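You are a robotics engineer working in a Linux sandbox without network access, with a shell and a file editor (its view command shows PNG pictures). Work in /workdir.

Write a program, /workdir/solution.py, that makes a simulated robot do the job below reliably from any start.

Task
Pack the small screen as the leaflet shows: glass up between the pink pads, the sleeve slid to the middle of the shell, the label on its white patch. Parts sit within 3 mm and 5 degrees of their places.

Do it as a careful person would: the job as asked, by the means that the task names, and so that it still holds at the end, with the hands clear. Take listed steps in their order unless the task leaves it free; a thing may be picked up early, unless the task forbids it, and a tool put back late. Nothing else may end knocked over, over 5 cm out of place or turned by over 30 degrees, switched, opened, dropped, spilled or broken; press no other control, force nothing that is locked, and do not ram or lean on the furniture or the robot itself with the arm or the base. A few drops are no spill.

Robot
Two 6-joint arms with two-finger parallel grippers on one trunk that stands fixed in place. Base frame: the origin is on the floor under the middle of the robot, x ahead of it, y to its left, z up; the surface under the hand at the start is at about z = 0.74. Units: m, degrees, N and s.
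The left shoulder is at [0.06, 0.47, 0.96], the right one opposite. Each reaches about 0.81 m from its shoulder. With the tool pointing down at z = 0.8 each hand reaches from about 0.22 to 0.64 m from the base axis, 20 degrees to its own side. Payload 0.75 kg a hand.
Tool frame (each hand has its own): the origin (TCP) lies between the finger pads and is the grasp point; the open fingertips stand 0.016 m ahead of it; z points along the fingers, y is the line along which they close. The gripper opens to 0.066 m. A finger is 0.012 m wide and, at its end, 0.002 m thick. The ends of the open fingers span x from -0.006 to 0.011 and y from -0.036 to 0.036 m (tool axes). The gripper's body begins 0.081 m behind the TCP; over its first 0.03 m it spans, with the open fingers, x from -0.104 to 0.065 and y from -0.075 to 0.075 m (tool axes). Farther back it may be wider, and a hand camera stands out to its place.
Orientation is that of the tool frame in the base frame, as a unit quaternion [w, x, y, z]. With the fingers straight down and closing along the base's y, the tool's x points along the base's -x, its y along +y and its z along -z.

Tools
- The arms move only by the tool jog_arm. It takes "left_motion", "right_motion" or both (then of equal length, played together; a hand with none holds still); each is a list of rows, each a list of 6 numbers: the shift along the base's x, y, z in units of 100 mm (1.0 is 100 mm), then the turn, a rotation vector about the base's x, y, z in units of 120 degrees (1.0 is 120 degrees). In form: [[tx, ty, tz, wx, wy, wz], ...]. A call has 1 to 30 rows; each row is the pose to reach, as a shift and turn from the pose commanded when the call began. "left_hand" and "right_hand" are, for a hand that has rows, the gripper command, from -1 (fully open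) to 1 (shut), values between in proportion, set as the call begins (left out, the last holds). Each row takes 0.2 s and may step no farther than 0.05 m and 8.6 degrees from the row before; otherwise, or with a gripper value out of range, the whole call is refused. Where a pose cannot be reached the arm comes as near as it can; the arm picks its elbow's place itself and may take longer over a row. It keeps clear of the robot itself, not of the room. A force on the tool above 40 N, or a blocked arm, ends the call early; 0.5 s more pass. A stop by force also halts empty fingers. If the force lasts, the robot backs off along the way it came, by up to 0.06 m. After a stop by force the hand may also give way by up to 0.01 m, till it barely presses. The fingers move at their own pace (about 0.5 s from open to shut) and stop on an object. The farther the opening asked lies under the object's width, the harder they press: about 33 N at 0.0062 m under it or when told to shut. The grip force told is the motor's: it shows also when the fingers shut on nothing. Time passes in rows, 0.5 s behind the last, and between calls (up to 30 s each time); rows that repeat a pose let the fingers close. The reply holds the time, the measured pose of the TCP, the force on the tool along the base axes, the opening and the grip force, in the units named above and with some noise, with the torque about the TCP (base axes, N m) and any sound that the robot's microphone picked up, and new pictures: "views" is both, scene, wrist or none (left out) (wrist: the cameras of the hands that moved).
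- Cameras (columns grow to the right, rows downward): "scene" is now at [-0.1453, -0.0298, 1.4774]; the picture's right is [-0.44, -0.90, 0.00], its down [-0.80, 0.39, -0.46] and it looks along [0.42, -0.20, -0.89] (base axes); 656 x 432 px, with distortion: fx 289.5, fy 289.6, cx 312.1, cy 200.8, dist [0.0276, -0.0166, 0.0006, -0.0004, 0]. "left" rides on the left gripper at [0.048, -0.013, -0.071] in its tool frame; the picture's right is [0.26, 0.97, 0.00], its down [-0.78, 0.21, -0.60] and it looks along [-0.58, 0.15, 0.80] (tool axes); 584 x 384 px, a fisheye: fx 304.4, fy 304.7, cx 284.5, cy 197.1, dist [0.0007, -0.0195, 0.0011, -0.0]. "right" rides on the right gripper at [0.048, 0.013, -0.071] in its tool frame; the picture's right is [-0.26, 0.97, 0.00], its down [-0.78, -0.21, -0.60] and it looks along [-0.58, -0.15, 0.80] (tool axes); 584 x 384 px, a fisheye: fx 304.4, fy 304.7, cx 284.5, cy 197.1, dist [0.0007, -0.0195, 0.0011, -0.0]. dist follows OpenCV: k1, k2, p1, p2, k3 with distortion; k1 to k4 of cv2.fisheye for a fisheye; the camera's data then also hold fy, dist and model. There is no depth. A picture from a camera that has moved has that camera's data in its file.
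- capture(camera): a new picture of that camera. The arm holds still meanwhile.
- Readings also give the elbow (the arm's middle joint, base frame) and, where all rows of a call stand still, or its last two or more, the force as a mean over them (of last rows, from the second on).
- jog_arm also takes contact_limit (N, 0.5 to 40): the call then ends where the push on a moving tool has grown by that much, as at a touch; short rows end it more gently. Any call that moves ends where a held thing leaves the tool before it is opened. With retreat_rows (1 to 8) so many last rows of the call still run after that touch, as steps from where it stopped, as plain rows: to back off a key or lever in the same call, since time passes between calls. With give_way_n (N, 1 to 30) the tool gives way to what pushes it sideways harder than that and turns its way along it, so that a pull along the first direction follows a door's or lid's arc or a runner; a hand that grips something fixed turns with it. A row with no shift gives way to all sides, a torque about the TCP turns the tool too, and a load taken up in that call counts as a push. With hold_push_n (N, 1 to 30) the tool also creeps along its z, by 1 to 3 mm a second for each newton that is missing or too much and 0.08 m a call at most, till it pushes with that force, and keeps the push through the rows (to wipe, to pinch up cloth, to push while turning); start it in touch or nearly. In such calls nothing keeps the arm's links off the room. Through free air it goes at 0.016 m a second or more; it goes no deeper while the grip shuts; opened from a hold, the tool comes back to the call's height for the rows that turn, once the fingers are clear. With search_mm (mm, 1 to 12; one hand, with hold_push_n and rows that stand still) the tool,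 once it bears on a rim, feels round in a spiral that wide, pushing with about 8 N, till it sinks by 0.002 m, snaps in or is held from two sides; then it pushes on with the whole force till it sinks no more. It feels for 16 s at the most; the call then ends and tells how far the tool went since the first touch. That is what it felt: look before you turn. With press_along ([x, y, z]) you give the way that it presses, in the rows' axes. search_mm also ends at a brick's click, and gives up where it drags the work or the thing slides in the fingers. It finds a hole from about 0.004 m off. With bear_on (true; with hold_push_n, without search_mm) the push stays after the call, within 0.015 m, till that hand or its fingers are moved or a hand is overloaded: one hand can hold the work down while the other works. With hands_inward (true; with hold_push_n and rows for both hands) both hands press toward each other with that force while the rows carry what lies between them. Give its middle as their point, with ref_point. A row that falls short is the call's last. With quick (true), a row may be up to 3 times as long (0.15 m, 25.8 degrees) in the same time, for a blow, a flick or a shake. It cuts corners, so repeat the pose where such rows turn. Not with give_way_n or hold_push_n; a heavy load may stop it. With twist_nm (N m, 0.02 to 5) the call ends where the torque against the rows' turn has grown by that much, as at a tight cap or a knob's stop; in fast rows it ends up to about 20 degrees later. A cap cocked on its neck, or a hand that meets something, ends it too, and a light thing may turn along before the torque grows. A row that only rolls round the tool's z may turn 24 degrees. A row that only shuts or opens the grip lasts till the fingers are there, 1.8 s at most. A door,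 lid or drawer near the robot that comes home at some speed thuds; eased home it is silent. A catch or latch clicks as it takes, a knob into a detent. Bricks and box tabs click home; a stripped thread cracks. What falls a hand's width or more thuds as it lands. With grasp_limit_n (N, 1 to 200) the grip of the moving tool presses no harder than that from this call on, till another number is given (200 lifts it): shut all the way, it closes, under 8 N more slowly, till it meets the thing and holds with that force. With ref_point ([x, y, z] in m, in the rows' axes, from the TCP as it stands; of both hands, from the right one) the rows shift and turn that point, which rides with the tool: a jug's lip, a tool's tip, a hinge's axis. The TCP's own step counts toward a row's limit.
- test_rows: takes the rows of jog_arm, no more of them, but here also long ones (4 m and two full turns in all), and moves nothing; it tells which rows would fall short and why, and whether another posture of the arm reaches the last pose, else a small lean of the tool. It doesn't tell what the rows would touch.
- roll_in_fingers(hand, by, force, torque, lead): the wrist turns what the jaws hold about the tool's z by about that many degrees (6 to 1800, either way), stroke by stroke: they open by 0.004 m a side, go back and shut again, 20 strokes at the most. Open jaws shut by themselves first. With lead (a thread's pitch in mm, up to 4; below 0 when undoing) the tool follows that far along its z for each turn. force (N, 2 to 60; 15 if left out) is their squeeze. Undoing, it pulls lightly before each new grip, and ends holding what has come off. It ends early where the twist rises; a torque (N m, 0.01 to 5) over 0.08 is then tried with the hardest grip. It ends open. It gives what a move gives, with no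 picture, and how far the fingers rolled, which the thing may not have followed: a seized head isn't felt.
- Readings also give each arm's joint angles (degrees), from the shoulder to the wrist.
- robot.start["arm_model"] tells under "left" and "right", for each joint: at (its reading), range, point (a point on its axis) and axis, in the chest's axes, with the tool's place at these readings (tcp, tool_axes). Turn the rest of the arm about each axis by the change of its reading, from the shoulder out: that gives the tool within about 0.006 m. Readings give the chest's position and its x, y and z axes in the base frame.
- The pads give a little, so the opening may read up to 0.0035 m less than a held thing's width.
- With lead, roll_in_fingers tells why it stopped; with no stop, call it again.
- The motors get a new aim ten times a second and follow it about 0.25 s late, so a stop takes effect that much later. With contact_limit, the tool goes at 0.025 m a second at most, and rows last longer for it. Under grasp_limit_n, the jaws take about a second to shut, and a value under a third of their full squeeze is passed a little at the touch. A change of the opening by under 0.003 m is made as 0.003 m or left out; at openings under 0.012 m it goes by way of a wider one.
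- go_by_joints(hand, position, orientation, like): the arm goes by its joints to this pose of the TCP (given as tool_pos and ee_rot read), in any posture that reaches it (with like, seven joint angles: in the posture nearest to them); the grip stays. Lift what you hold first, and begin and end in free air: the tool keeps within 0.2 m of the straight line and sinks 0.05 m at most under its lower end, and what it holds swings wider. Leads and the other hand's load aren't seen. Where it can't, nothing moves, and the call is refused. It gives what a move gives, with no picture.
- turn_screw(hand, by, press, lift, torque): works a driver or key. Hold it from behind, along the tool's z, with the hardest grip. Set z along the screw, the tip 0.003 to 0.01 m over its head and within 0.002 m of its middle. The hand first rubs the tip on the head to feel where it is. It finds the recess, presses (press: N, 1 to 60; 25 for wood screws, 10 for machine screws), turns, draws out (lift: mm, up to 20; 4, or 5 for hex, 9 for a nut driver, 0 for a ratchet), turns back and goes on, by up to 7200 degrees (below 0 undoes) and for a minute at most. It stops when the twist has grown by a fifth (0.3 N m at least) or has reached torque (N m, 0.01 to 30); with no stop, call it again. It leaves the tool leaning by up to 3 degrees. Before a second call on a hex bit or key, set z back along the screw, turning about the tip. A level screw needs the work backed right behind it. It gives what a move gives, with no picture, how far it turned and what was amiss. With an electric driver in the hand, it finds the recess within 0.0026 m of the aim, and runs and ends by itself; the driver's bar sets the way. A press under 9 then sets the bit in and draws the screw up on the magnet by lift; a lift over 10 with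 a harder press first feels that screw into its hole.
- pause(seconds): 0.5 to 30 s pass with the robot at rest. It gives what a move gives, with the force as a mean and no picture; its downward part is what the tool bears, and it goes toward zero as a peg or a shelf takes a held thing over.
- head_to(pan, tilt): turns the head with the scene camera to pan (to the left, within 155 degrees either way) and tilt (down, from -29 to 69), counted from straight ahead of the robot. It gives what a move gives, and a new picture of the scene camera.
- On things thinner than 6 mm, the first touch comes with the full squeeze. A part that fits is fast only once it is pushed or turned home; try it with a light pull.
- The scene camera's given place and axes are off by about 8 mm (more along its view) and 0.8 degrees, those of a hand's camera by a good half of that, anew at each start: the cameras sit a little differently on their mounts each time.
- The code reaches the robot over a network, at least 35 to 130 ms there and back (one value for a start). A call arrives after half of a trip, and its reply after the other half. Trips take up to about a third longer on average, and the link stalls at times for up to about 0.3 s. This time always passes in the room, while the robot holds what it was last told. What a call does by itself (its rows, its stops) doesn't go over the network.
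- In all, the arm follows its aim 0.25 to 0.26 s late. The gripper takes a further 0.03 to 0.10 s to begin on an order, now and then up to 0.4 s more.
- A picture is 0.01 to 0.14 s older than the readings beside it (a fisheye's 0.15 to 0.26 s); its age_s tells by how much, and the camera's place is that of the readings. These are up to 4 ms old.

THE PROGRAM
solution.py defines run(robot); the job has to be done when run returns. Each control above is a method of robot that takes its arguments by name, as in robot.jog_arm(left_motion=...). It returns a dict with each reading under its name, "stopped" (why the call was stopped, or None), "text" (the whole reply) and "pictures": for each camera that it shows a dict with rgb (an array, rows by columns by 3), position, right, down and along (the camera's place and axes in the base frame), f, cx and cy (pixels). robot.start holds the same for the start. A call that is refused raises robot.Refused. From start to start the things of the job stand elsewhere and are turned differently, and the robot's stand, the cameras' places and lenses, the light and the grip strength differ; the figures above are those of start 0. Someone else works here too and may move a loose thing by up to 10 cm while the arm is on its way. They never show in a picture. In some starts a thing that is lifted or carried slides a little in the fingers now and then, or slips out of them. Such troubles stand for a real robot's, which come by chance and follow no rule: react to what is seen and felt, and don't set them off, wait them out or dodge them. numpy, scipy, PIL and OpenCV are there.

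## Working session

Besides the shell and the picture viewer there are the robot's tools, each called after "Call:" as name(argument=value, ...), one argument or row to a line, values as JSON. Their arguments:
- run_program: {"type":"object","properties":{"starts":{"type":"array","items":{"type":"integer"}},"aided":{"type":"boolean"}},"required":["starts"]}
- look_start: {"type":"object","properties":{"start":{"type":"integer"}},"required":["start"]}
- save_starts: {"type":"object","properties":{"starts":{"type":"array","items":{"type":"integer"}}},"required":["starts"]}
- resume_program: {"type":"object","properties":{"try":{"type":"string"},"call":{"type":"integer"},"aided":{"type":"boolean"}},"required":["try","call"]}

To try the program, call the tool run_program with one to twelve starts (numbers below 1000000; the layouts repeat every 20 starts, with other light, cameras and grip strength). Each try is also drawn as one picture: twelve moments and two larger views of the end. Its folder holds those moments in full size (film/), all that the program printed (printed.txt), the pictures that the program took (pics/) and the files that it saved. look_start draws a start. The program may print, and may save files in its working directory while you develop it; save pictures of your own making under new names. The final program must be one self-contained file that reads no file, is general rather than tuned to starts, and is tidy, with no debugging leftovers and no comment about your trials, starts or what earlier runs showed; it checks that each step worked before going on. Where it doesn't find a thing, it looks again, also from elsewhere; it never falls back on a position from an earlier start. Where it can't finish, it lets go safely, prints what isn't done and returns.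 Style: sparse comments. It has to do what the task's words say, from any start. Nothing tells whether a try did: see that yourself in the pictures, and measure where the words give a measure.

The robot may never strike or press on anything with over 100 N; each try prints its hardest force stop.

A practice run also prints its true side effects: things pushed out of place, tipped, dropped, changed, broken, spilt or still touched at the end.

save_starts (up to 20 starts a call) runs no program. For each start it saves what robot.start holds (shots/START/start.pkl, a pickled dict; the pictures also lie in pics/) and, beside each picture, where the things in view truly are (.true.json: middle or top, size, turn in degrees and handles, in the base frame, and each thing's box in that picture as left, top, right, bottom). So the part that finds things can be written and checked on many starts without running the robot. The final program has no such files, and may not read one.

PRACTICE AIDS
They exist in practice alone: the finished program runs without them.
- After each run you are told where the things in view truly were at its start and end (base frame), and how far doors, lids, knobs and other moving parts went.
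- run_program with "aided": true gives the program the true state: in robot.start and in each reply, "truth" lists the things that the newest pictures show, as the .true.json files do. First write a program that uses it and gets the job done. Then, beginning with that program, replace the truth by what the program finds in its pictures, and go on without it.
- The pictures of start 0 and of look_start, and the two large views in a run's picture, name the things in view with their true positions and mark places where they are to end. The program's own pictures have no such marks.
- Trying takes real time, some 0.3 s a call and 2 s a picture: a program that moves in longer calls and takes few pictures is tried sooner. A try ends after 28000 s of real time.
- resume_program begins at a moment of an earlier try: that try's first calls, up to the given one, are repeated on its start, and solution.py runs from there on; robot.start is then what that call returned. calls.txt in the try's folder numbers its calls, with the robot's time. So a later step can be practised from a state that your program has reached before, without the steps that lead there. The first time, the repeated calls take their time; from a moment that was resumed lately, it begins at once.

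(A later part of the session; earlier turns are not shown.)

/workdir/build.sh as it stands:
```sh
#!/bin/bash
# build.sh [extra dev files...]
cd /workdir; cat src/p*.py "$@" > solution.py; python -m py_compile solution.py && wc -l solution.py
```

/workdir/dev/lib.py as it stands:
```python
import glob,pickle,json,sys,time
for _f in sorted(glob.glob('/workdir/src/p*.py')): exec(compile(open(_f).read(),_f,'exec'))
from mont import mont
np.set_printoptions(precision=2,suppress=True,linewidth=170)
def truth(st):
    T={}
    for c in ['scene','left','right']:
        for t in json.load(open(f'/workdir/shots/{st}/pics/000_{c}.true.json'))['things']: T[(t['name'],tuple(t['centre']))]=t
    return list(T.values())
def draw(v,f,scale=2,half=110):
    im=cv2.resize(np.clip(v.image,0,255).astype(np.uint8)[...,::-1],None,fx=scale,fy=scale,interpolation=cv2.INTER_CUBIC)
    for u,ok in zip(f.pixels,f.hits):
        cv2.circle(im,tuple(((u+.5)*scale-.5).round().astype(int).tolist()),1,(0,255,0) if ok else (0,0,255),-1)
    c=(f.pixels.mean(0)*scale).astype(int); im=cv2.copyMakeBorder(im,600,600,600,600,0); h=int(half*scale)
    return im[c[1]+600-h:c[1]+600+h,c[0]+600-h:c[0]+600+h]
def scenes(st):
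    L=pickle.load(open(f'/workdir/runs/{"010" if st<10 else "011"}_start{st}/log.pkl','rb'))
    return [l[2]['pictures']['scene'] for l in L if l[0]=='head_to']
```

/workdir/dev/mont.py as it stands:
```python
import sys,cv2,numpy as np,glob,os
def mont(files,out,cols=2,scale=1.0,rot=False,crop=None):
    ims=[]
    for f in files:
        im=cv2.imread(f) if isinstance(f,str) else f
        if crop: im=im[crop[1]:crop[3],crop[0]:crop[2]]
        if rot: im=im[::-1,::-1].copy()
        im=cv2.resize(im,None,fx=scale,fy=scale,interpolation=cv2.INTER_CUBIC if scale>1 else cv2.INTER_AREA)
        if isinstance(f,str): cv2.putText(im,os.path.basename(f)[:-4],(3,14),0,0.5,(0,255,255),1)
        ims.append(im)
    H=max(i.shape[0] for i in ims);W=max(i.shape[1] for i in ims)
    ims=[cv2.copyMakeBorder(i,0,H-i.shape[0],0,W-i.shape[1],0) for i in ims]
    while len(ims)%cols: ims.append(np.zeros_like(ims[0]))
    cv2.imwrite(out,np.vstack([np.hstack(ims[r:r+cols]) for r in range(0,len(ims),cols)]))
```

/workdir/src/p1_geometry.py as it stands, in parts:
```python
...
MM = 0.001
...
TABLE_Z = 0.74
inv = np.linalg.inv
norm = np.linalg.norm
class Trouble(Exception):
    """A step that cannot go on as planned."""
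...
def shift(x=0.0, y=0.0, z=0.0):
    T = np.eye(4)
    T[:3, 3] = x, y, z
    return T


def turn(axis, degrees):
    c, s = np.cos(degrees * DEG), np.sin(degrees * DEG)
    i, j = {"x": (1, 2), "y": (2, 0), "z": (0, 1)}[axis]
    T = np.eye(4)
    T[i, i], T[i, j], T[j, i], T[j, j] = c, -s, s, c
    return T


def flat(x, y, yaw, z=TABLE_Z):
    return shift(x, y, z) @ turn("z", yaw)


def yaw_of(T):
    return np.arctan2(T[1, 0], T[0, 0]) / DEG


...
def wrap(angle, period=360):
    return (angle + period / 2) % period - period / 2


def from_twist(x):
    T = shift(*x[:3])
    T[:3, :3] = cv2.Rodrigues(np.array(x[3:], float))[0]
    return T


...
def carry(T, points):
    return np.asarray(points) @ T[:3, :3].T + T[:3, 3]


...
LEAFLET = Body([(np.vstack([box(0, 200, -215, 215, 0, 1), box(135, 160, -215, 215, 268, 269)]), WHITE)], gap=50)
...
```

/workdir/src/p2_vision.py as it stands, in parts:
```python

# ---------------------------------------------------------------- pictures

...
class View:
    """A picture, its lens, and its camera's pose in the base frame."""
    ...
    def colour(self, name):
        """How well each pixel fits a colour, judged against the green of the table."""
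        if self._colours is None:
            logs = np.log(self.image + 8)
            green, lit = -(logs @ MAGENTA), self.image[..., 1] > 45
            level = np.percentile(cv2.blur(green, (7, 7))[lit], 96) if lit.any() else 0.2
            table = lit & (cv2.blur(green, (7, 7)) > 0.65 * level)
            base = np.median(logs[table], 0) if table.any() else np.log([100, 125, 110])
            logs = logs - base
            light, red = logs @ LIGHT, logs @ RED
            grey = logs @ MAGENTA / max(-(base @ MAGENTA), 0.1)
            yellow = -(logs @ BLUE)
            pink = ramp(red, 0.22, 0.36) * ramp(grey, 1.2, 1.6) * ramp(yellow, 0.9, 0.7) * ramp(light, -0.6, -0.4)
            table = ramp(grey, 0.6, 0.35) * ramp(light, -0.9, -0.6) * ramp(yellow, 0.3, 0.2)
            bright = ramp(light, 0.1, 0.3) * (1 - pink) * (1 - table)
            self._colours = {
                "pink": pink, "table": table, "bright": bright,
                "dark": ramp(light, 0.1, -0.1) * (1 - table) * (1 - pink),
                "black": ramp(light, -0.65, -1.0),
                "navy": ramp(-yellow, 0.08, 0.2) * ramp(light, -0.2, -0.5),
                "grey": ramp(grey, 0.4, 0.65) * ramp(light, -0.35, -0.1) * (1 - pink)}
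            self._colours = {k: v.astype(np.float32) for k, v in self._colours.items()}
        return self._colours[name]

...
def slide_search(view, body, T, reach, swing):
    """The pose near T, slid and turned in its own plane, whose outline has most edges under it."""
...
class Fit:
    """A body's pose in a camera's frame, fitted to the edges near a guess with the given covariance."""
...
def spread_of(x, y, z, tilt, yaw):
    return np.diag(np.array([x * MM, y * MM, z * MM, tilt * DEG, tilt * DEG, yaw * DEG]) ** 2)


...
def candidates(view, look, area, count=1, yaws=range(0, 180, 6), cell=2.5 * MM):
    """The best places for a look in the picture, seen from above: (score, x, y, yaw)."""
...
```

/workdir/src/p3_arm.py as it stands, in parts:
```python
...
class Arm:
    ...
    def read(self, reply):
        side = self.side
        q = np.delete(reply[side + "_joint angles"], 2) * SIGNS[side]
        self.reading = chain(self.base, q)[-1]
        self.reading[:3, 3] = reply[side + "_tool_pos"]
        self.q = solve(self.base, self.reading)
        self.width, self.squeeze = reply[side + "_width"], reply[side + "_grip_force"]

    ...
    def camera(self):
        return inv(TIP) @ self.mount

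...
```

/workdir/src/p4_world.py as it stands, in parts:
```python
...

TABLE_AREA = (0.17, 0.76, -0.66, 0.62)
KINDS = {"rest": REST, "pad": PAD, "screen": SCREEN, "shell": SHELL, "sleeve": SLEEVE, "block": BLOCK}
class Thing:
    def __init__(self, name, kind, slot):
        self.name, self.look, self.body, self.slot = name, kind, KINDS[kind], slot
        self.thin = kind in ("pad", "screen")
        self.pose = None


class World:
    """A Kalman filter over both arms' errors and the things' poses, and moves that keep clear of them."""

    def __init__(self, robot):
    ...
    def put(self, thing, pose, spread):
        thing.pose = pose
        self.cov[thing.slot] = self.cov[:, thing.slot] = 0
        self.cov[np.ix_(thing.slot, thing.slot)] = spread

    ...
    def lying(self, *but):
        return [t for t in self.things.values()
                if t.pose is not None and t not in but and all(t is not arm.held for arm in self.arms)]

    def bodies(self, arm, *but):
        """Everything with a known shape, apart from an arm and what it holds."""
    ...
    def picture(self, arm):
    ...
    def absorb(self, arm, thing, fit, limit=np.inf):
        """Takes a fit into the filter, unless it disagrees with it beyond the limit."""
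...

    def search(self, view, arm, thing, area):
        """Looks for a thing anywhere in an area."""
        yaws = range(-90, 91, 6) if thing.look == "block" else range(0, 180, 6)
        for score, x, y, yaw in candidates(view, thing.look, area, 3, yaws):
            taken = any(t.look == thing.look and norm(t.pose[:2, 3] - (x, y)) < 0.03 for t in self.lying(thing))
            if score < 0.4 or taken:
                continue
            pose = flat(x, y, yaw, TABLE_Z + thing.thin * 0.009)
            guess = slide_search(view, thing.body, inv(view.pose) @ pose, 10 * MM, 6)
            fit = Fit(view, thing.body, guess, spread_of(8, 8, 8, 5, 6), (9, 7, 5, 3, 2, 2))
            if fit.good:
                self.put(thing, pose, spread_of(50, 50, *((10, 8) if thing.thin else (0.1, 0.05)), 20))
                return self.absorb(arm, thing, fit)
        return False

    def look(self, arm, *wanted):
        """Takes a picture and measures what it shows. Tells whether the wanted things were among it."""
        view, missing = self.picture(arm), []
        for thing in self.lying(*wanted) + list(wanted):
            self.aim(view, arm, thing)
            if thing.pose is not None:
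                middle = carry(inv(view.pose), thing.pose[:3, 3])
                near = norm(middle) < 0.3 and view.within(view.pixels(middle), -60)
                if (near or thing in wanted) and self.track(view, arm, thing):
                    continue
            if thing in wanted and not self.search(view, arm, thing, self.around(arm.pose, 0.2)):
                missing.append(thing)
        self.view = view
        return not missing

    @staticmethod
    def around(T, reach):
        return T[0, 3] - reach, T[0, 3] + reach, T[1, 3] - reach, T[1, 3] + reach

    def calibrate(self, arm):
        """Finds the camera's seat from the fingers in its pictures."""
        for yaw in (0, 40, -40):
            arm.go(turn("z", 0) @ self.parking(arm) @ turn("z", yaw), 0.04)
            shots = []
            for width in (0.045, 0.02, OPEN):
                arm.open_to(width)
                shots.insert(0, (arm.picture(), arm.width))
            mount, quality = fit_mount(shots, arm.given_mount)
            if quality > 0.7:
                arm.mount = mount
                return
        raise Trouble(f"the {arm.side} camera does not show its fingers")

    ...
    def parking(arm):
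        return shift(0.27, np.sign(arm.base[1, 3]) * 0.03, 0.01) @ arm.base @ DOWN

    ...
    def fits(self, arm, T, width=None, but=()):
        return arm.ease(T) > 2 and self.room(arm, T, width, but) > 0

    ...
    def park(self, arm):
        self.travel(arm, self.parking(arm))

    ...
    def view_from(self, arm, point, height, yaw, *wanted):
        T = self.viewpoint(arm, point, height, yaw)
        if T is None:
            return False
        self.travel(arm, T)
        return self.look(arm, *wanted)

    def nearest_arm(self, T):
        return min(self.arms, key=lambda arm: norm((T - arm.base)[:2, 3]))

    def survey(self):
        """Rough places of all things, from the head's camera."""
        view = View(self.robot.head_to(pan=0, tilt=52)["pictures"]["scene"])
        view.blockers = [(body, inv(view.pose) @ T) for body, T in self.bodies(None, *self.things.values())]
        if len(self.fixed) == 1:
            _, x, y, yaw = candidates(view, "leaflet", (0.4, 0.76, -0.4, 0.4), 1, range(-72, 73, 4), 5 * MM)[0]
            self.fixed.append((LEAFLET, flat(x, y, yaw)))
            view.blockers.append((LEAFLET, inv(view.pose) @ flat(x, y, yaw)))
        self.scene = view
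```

```bash
cd /workdir; sed -i 's/bright = ramp(light, 0.1, 0.3) \* (1 - pink) \* (1 - table)/bright = ramp(light, 0.1, 0.3) * (1 - pink)/; s/ramp(red, 0.22, 0.36) \* ramp(grey, 1.2, 1.6)/ramp(red, 0.25, 0.42) * ramp(grey, 1.2, 1.7)/' src/p2_vision.py
cd dev; python t1.py block pad sleeve | cut -c1-3,24- | awk '{printf "%s%s", $0, (NR%2?"   ":"\n")}'
cd ..; python - <<'E'
s=open('src/p4_world.py').read()
a=s.index('    def survey(self):')
s=s[:a]+'''    def survey(self, *wanted):
        """Rough places of things, from the head's camera."""
        for arm in self.arms:
            if not arm.held:
                self.park(arm)
        view = View(self.robot.head_to(pan=0, tilt=52)["pictures"]["scene"])
        view.blockers = [(body, inv(view.pose) @ T) for body, T in self.bodies(None, *self.things.values())]
        if len(self.fixed) == 1:
            score, x, y, yaw = candidates(view, "leaflet", (0.4, 0.76, -0.4, 0.4), 1, range(-72, 73, 4), 5 * MM)[0]
            if score > 0.6:
                self.fixed.append((LEAFLET, flat(x, y, yaw)))
                view.blockers.append((LEAFLET, inv(view.pose) @ flat(x, y, yaw)))
        for thing in wanted:
            thing.pose = None
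        for thing in wanted:
            for pose in self.places(view, thing, TABLE_AREA, 0.64)[:1]:
                self.put(thing, pose, thing.spread(20, 6))

    def find(self, thing):
        """Measures a thing from above: where it was, around there, then wherever it may be."""
        for attempt in range(2):
            if thing.pose is not None:
                arm, point = self.nearest_arm(thing.pose), thing.pose[:3, 3].copy()
                for height, yaw in ((0.11, 0), (0.18, 50), (0.18, -50)):
                    if self.view_from(arm, point, height, yaw, thing):
                        return
            self.survey(thing)
        for x, y in itertools.product((0.26, 0.45), np.arange(-0.5, 0.55, 0.2)):
            if self.view_from(self.nearest_arm(shift(x, y)), np.array([x, y, TABLE_Z]), 0.2, 0, thing):
                return
        raise Trouble(f"the {thing.name} is nowhere to be seen")
'''
s=s.replace('''        self.pose = None

''','''        self.pose = None

    def spread(self, place, yaw):
        return spread_of(place, place, *((8, 6) if self.thin else (0.1, 0.05)), yaw)

''',1)
a=s.index('    def search(self'); b=s.index('    def look(self')
s=s[:a]+'''    def places(self, view, thing, area, least):
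        """Where in an area the picture looks like the thing, and no twin of it is known to be."""
        yaws = range(-90, 91, 6) if thing.look == "block" else range(0, 180, 6)
        twins = [t.pose[:2, 3] for t in self.lying(thing) if t.look == thing.look]
        return [flat(x, y, yaw, TABLE_Z + thing.thin * 0.01)
                for score, x, y, yaw in candidates(view, thing.look, area, 3, yaws)
                if score > least and all(norm(twin - (x, y)) > 0.045 for twin in twins)]

    def search(self, view, arm, thing):
        """Looks for a thing anywhere in the picture."""
        x, y = carry(view.pose, [0, 0, 0.15])[:2]
        for pose in self.places(view, thing, (x - 0.22, x + 0.22, y - 0.22, y + 0.22), 0.45):
            guess = slide_search(view, thing.body, inv(view.pose) @ pose, 10 * MM, 6)
            fit = Fit(view, thing.body, guess, spread_of(8, 8, 8, 5, 6), (9, 7, 5, 3, 2, 2))
            if fit.good:
                self.put(thing, pose, thing.spread(50, 20))
                return self.absorb(arm, thing, fit)
        return False

'''+s[b:]
s=s.replace('self.search(view, arm, thing, self.around(arm.pose, 0.2))','self.search(view, arm, thing)')
a=s.index('    @staticmethod\n    def around'); b=s.index('    def calibrate')
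s=s[:a]+s[b:]
s=s.replace('turn("z", 0) @ self.parking(arm)','self.parking(arm)')
s=s.replace('shift(0.27, np.sign(arm.base[1, 3]) * 0.03, 0.01)','shift(0.27, 0, 0.01)')
s=s.replace('TABLE_AREA = (0.17, 0.76, -0.66, 0.62)','TABLE_AREA = (0.17, 0.72, -0.62, 0.6)')
open('src/p4_world.py','w').write(s)
E
cat > dev/hook.py <<'E'


import pickle, time, traceback, os
LOG = []; FITS = []; REPLAY = globals().get('REPLAY')
class Rec:
    def __init__(s, r):
        s.r = r; s.start = r.start; s.Refused = r.Refused; s.n = 0; LOG.append(('start', {}, r.start))
    def __getattr__(s, n):
        def f(**k):
            o = getattr(s.r, n)(**k); s.n += 1; LOG.append((n, k, o)); return o
        return f
def note(*a):
    with open('notes.txt', 'a') as f: print('[%d]' % REC.n, *a, file=f)
def sv(T): return '(%.1f %.1f %.1f | %.1f %.1f %.1f)' % (*T[:3, 3] * 1000, *Rotation.from_matrix(T[:3, :3]).as_euler('xyz', degrees=True))
_fit = Fit.__init__
def _fit2(s, view, body, guess, *a, **k):
    _fit(s, view, body, guess, *a, **k)
    if hasattr(s, 'pixels'): FITS.append((REC.n, s.pixels, s.hits, s.good))
    World.lastfit = s
Fit.__init__ = _fit2
_absorb = World.absorb
def _absorb2(s, arm, thing, fit, *a, **k):
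    before = thing.pose; cam = arm.pose @ arm.camera; m = cam @ fit.T @ from_twist(fit.rest)
    ok = _absorb(s, arm, thing, fit, *a, **k)
    LOG.append(('fit', dict(side=arm.side, name=thing.name, T=fit.T, n=REC.n, ok=ok, q=arm.q, cam=arm.camera, width=arm.width, pose=thing.pose), None))
    note('   ', arm.side[0], thing.name.ljust(10), 'q %.2f n %3d d %3.0f chi %5.1f' % (fit.quality, fit.count, norm(fit.T[:3, 3]) * 1000, s.surprise), 'inn', sv(inv(before) @ m), sv(thing.pose) if ok else 'REJECTED')
    return ok
World.absorb = _absorb2
_look = World.look
def _look2(s, arm, *wanted):
    ok = _look(s, arm, *wanted)
    note('look', arm.side, [t.name for t in wanted], 'ok' if ok else 'MISSING q %.2f n %d' % (World.lastfit.quality, World.lastfit.count), sv(arm.pose), 'dq', arm.errors[:6], 'z %.1f' % (arm.errors[6] * 1000))
    return ok
World.look = _look2
_run = run
def run(robot):
    global REC
    np.set_printoptions(precision=2, suppress=True, linewidth=170)
    REC = Rec(robot)
    try: _run(REC)
    except Exception: note(traceback.format_exc()); print(traceback.format_exc()[-700:])
    finally: pickle.dump(LOG, open('log.pkl', 'wb')); pickle.dump(FITS, open('fits.pkl', 'wb'))
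E
cat > dev/show.py <<'E'
# show.py run n1 n2 ... [s=scale] [c=cols] [crop=x0,y0,x1,y1] [raw]
import sys,pickle,cv2,numpy as np,glob
from mont import mont
run=glob.glob('/workdir/runs/'+sys.argv[1])[0]; o=dict(a.split('=') for a in sys.argv[2:] if '=' in a)
L=[l for l in pickle.load(open(run+'/log.pkl','rb')) if l[0] not in('dev','fit')]; F=pickle.load(open(run+'/fits.pkl','rb'))
s=float(o.get('s',0.8)); ims=[]; have=[i for i,l in enumerate(L) if i and l[2].get('pictures')]
ns=[]
for a in sys.argv[2:]:
    if a.isdigit(): ns.append(min(have,key=lambda i:abs(i-int(a))))
    elif '-' in a and '=' not in a: x,y=map(int,a.split('-')); ns+=[i for i in have if x<=i<=y]
for n in ns:
  for cam,p in L[n][2]['pictures'].items():
    im=cv2.resize(np.asarray(p['rgb'])[...,::-1],None,fx=s,fy=s,interpolation=cv2.INTER_CUBIC if s>1 else cv2.INTER_AREA)
    if 'g' in o: im=(255*(im/255.)**float(o['g'])).astype(np.uint8)
    if 'raw' not in sys.argv:
        for k,px,hit,good in F:
            if k==n:
                for u,h in zip(px,hit): cv2.circle(im,tuple(((u+.5)*s-.5).round().astype(int).tolist()),1,((0,255,0) if good else (255,200,0)) if h else (0,0,255),-1)
    if cam!='scene': im=im[::-1,::-1].copy()
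    if 'crop' in o: c=[int(int(v)*s) for v in o['crop'].split(',')]; im=im[c[1]:c[3],c[0]:c[2]].copy()
    cv2.putText(im,f'{n} {cam}',(3,14),0,0.5,(0,255,255),1); ims.append(im)
mont(ims,'/workdir/v/'+o.get('o','a')+'.png',int(o.get('c',3))); print(ns)
E
cat > dev/x1.py <<'E'


def run(robot):
    w=World(robot); T=w.things
    for a in w.arms: w.calibrate(a)
    w.survey(*T.values())
    for t in T.values(): note(t.name,None if t.pose is None else sv(t.pose))
    for t in T.values():
        w.find(t); arm=w.nearest_arm(t.pose)
        for other in w.arms:
            if other is not arm: w.park(other)
        for h,dy in ((0.11,-50),(0.09,50),(0.06,0),(0.03,0)) if t.name!='rest' else ((0.16,60),):
            w.view_from(arm,t.pose[:3,3]+[0,0,t.body.corners[:,2].max()],h,wrap(yaw_of(t.pose),180)+dy,t)
        w.park(arm)
    for t in T.values(): print(t.name,sv(t.pose))
E
./build.sh dev/x1.py dev/hook.py
```

```text
 0  | blo 0.84/0.62  15   4 | pad 0.90/0.45  22   1 | sle 0.92/0.41  16   3 1.2    1  | blo 0.83/0.58  26   2 | pad 0.97/0.47  26   3 | sle 0.95/0.50  22   1 1.2
 2  | blo 0.79/0.62  21   1 | pad 0.92/0.45  15  -2 | sle 0.91/0.41  16   2 1.1    3   4 | pad 0.95/0.47  31   3 | sle 0.92/0.43  19   2 1.1
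 4  | blo 0.81/0.65   9  -2 | pad 0.97/0.43   5   0 | sle 0.89/0.43   5   4 1.2    5  | blo 0.83/0.58   5   5 | pad 0.99/0.47   8   1 | sle 0.96/0.45   9  -2 1.2
 6  | blo 0.83/0.61  21  -1 | pad 0.95/0.45  15   2 | sle 0.90/0.43  19   4 1.2    7  | blo 0.84/0.60   8   4 | pad 0.98/0.47  11  -2 | sle 0.96/0.42   5  -2 1.2
 8  | blo 0.83/0.61  35   1 | pad 0.80/0.47  23   9 | sle 0.95/0.46  23  -2 1.2    9  | blo 0.83/0.61  15  -1 | pad 0.83/0.43   5   2 | sle 0.89/0.44  15  -2 1.1
10  | blo 0.81/0.62  30   1 | pad 0.98/0.48  27  -3 | sle 0.93/0.47  26  -4 1.2   11  | blo 0.82/0.58  14  -1 | pad 0.96/0.45  22   2 | sle 0.93/0.50  16   2 1.2
12  | blo 0.82/0.62   9  -2 | pad 0.98/0.48  13   3 | sle 0.92/0.48   7   1 1.2   13  | blo 0.80/0.59  31   0 | pad 0.98/0.44  19  -2 | sle 0.92/0.47  28   2 1.2
14  | blo 0.83/0.62  12  -2 | pad 0.98/0.46   5   0 | sle 0.92/0.43  10   2 1.2   15  | blo 0.84/0.59  23  -2 | pad 0.97/0.46  12  -3 | sle 0.94/0.44  21   2 1.2
16  | blo 0.80/0.64  20   3 | pad 0.95/0.46  22  -1 | sle 0.90/0.44  18  -1 1.2   17  | blo 0.83/0.61  19  -1 | pad 0.95/0.46  10   2 | sle 0.93/0.47  16  -1 1.2
18  | blo 0.81/0.59  12  -1 | pad 0.95/0.45   9  -4 | sle 0.90/0.40   8   0 1.2   19  | blo 0.84/0.60  14  -1 | pad 0.96/0.47  14  -2 | sle 0.93/0.45  12   2 1.2
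963 solution.py
```

Call:
run_program(
  starts=[7],
)

```text
start 7: the program ran to its end; ended at 193 s after 105 calls; force stops 0; side effects: none; picture: runs/012_start7/film.png
truly, at the start (base frame, m): moulded screen shell middle [0.358, 0.054, 0.747], turned 158.0 degrees; foam pad middle [0.374, 0.223, 0.756], turned -4.0 degrees; small phone screen middle [0.381, 0.318, 0.756], turned -4.0 degrees; foam pad middle [0.388, 0.412, 0.756], turned -4.0 degrees; card sleeve middle [0.335, -0.092, 0.749], turned 146.0 degrees; sleeve label middle [0.463, -0.233, 0.785], turned 38.0 degrees; ribbed pad rest middle [0.381, 0.318, 0.747], turned -94.0 degrees; sleeve leaflet middle [0.593, 0.11, 0.873], turned -95.0 degrees; label block middle [0.484, -0.216, 0.762], turned -52.0 degrees
truly, at the end (base frame, m): moulded screen shell middle [0.358, 0.054, 0.747], turned 158.0 degrees; foam pad middle [0.374, 0.223, 0.756], turned -4.0 degrees; small phone screen middle [0.381, 0.318, 0.756], turned -4.0 degrees; foam pad middle [0.388, 0.412, 0.756], turned -4.0 degrees; card sleeve middle [0.335, -0.092, 0.749], turned 146.0 degrees; sleeve label middle [0.463, -0.233, 0.785], turned 38.0 degrees; ribbed pad rest middle [0.381, 0.318, 0.747], turned -94.0 degrees; label block middle [0.484, -0.216, 0.762], turned -52.0 degrees
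rest (384.4 328.6 740.0 | -0.0 0.0 -2.8)
block (493.1 -214.6 740.1 | 0.0 -0.0 37.9)
first pad (380.0 233.3 753.4 | -1.0 -0.1 177.2)
second pad (389.4 423.7 753.1 | 0.2 -0.1 177.1)
screen (385.3 329.0 752.1 | 1.6 -0.5 177.1)
shell (368.6 63.9 740.0 | 0.0 0.0 159.0)
sleeve (343.3 -89.9 739.9 | 0.0 -0.0 146.0)
```

```bash
cd /workdir && ls && wc -l src/*.py dev/*.py && cat src/p1_geometry.py
```

```text
__pycache__
build.sh
dev
pics
runs
shots
solution.py
src
start0
tab.py
v
  183 src/p1_geometry.py
  275 src/p2_vision.py
  188 src/p3_arm.py
  260 src/p4_world.py
   24 dev/a1.py
   55 dev/base.py
   22 dev/c1.py
   12 dev/f1.py
   64 dev/f2.py
   20 dev/g1.py
   42 dev/hook.py
   22 dev/k1.py
   16 dev/k2.py
    9 dev/k3.py
   18 dev/lib.py
   14 dev/mont.py
   22 dev/o1.py
   27 dev/o2.py
   10 dev/plot.py
   11 dev/s1.py
   22 dev/show.py
   15 dev/t1.py
   32 dev/vis0.py
   88 dev/vis1.py
   15 dev/x1.py
    9 dev/z1.py
    7 dev/z2.py
   24 dev/z3.py
 1506 total
"""Packs the small screen: pad, screen and pad into the shell, the sleeve over it, the label on top.

Parts are located by fitting their outlines to the hand cameras' pictures. The same fits calibrate
the arms' joint offsets, and the fingers in view calibrate the cameras' mounts.
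"""
import functools
import itertools

import cv2
import numpy as np
from scipy.spatial import ConvexHull
from scipy.spatial.transform import Rotation

MM = 0.001
DEG = np.pi / 180
TABLE_Z = 0.74
inv = np.linalg.inv
norm = np.linalg.norm


class Trouble(Exception):
    """A step that cannot go on as planned."""


# ---------------------------------------------------------------- geometry

def shift(x=0.0, y=0.0, z=0.0):
    T = np.eye(4)
    T[:3, 3] = x, y, z
    return T


def turn(axis, degrees):
    c, s = np.cos(degrees * DEG), np.sin(degrees * DEG)
    i, j = {"x": (1, 2), "y": (2, 0), "z": (0, 1)}[axis]
    T = np.eye(4)
    T[i, i], T[i, j], T[j, i], T[j, j] = c, -s, s, c
    return T


def flat(x, y, yaw, z=TABLE_Z):
    return shift(x, y, z) @ turn("z", yaw)


def yaw_of(T):
    return np.arctan2(T[1, 0], T[0, 0]) / DEG


def tilt_of(T):
    return np.arccos(np.clip(T[2, 2], -1, 1)) / DEG


def wrap(angle, period=360):
    return (angle + period / 2) % period - period / 2


def from_twist(x):
    T = shift(*x[:3])
    T[:3, :3] = cv2.Rodrigues(np.array(x[3:], float))[0]
    return T


def to_twist(T):
    return np.r_[T[:3, 3], Rotation.from_matrix(T[:3, :3]).as_rotvec()]


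def blend(A, B, f):
    return A @ from_twist(f * to_twist(inv(A) @ B))


def carry(T, points):
    return np.asarray(points) @ T[:3, :3].T + T[:3, 3]


def unit(v):
    return v / (norm(v, axis=-1, keepdims=True) + 1e-12)


def slopes(f, size, step=1e-6):
    """Value and Jacobian of f at zero."""
    value = f(np.zeros(size))
    return value, np.array([(f(step * d) - value) / step for d in np.eye(size)]).T


def box(x0, x1, y0, y1, z0, z1):
    return np.array(list(itertools.product((x0, x1), (y0, y1), (z0, z1))), float)


def rounded(half_x, half_y, radius, z0, z1):
    cut = radius * 0.6
    return np.vstack([box(-half_x, half_x, cut - half_y, half_y - cut, z0, z1),
                      box(cut - half_x, half_x - cut, -half_y, half_y, z0, z1)])


class Body:
    """Convex pieces (corners in mm, each with a colour) and points along their edges."""

    def __init__(self, pieces, gap=3):
        self.planes, points, tangents = [], [], []
        self.colours = np.array([colour for _, colour in pieces] + [GROUND])
        self.corners = np.vstack([corners for corners, _ in pieces]) * MM
        for corners, _ in pieces:
            hull = ConvexHull(corners)
            planes = np.unique(hull.equations.round(6), axis=0)
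            self.planes.append(planes * [1, 1, 1, MM])
            touch = np.abs(corners @ planes[:, :3].T + planes[:, 3]) < 0.01
            for i, j in itertools.combinations(hull.vertices, 2):
                edge = corners[j] - corners[i]
                if (touch[i] & touch[j]).sum() > 1 and norm(edge) > 4.5:
                    n = int(np.ceil(norm(edge) / gap))
                    points += [corners[i] + edge * (k + 0.5) / n for k in range(n)]
                    tangents += [unit(edge)] * n
        self.points, self.tangents = np.array(points) * MM, np.array(tangents)

    def cast(self, T, rays):
        """Depth and colour where the rays of a camera meet the body, which it sees at T."""
        eye, rays = inv(T)[:3, 3], rays @ T[:3, :3]
        depths = []
        for planes in self.planes:
            rate = rays @ planes[:, :3].T + 1e-12
            t = -(planes[:, :3] @ eye + planes[:, 3]) / rate
            enter, leave = np.where(rate < 0, t, 0).max(1), np.where(rate > 0, t, FAR).min(1)
            depths.append(np.where(enter < leave, enter, FAR + 1))
        depths = np.array(depths + [np.full(len(rays), FAR)])
        return depths.min(0), self.colours[depths.argmin(0)]

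    def distance(self, T, points):
        """A lower bound of the distance of the points from the body at T."""
        local = carry(inv(T), points)
        return np.min([(local @ p[:, :3].T + p[:, 3]).max(-1) for p in self.planes], axis=0)


# ---------------------------------------------------------------- the things, each with its origin under its middle

FAR = 9.0
GROUND, GREY, PINK, DARK, BLACK, NAVY, LINER, WHITE = range(8)
FLOOR, PAD_H, SCREEN_H, SHELL_H, SLEEVE_H, RIB_H, BLOCK_H = np.array([2, 4, 3.6, 14, 17.2, 14, 45.2]) * MM
SHELL_HALF, SLEEVE_HALF, LABEL_HALF, LABEL_OUT = np.array([56.8, 48, 25, 27]) * MM


def shell_pieces():
    pieces = [(box(-17, 17, -24.4, 24.4, 0, 2), GREY)]
    nose = np.vstack([box(49.8, 52.7, -28.3, 28.3, 0, 14), box(56.8, 56.8, -25.6, 25.6, 2, 12)[:4]])
    for end in (1, -1):
        pieces += [(nose * [end, 1, 1], GREY), (box(17, 49.8, -25.2, 25.2, 0, 2) * [end, 1, 1], GREY)]
        pieces += [(box(17, 49.8, 25.2, 28.3, 0, 14) * [end, side, 1], GREY) for side in (1, -1)]
    return pieces


SHELL = Body(shell_pieces())
PAD = Body([(box(-49, 49, -24.5, 24.5, 1, 4), PINK)])
SCREEN = Body([(rounded(49, 24.5, 5, 0.5, 3.6), BLACK), (box(-38.5, 38.5, -23, 23, 3, 3.62), NAVY)])
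SLEEVE = Body([(box(-48, 48, -29.8, 29.8, 0, 17.2), DARK), (box(-29, 29, -18, 18, 16, 17.22), WHITE)])
REST = Body([(box(-65, 65, -145, 145, 0, 4), DARK)]
            + [(box(x - 3.5, x + 3.5, -140, 140, 4, 14), DARK) for x in (-27, 27)], gap=5)
BLOCK_PIECES = [(np.vstack([rounded(35, 35, 4, 3, 42), box(-32, 32, -32, 32, 0, 45)]), DARK),
                (box(-32, 32, -32, 32, 44, 45.1), LINER)]
BLOCK = Body(BLOCK_PIECES + [(box(-52, -2, -13, 13, 45.05, 45.3), WHITE)])
LEAFLET = Body([(np.vstack([box(0, 200, -215, 215, 0, 1), box(135, 160, -215, 215, 268, 269)]), WHITE)], gap=50)
TRUNK = Body([(box(-300, 165, -630, 630, 755, 835), DARK)]
             + [(box(-30, 135, y - 75, y + 75, 835, 915), DARK) for y in (-470, 470)], gap=500)

TIP = shift(3.5 * MM, 0, 15.7 * MM)
OPEN = 0.066


@functools.lru_cache(None)
def hand_body(opening):
    """The gripper about its fingertips, for an opening in mm."""
    tip = np.vstack([box(-2, 9, 0, 2, 16, 16)[::2], box(-24, 24, 0, 22, -42, -42)[::2]])
    pieces = [piece + [0, opening / 2, 0] for piece in (tip, box(-25, 30, 0, 26, -78, -36))]
    pieces += [piece * [1, -1, 1] for piece in pieces]
    pieces += [box(-23, 23, -76, 76, -102, -76), box(-36, 28, -32, 32, -225, -100),
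               box(-110, -36, -25, 25, -132, -93), box(22, 65, -27, 27, -90, -62)]
    return Body([(piece - TIP[:3, 3] / MM, DARK) for piece in pieces], gap=14)


@functools.lru_cache(None)
def finger_shade(opening):
    """What the fingers may hide from their own camera."""
    tip = np.vstack([box(-3, 10, -0.7, 3, 17, 17)[::2], box(-27, 28, 0, 30, -50, -50)[::2], [[20, 23, -30]]])
    pieces = [piece + [0, opening / 2, 0] for piece in (tip, box(-20, 30, 0, 42, -80, -32))]
    return Body([(piece * [1, side, 1], DARK) for piece in pieces for side in (1, -1)], gap=100)
```

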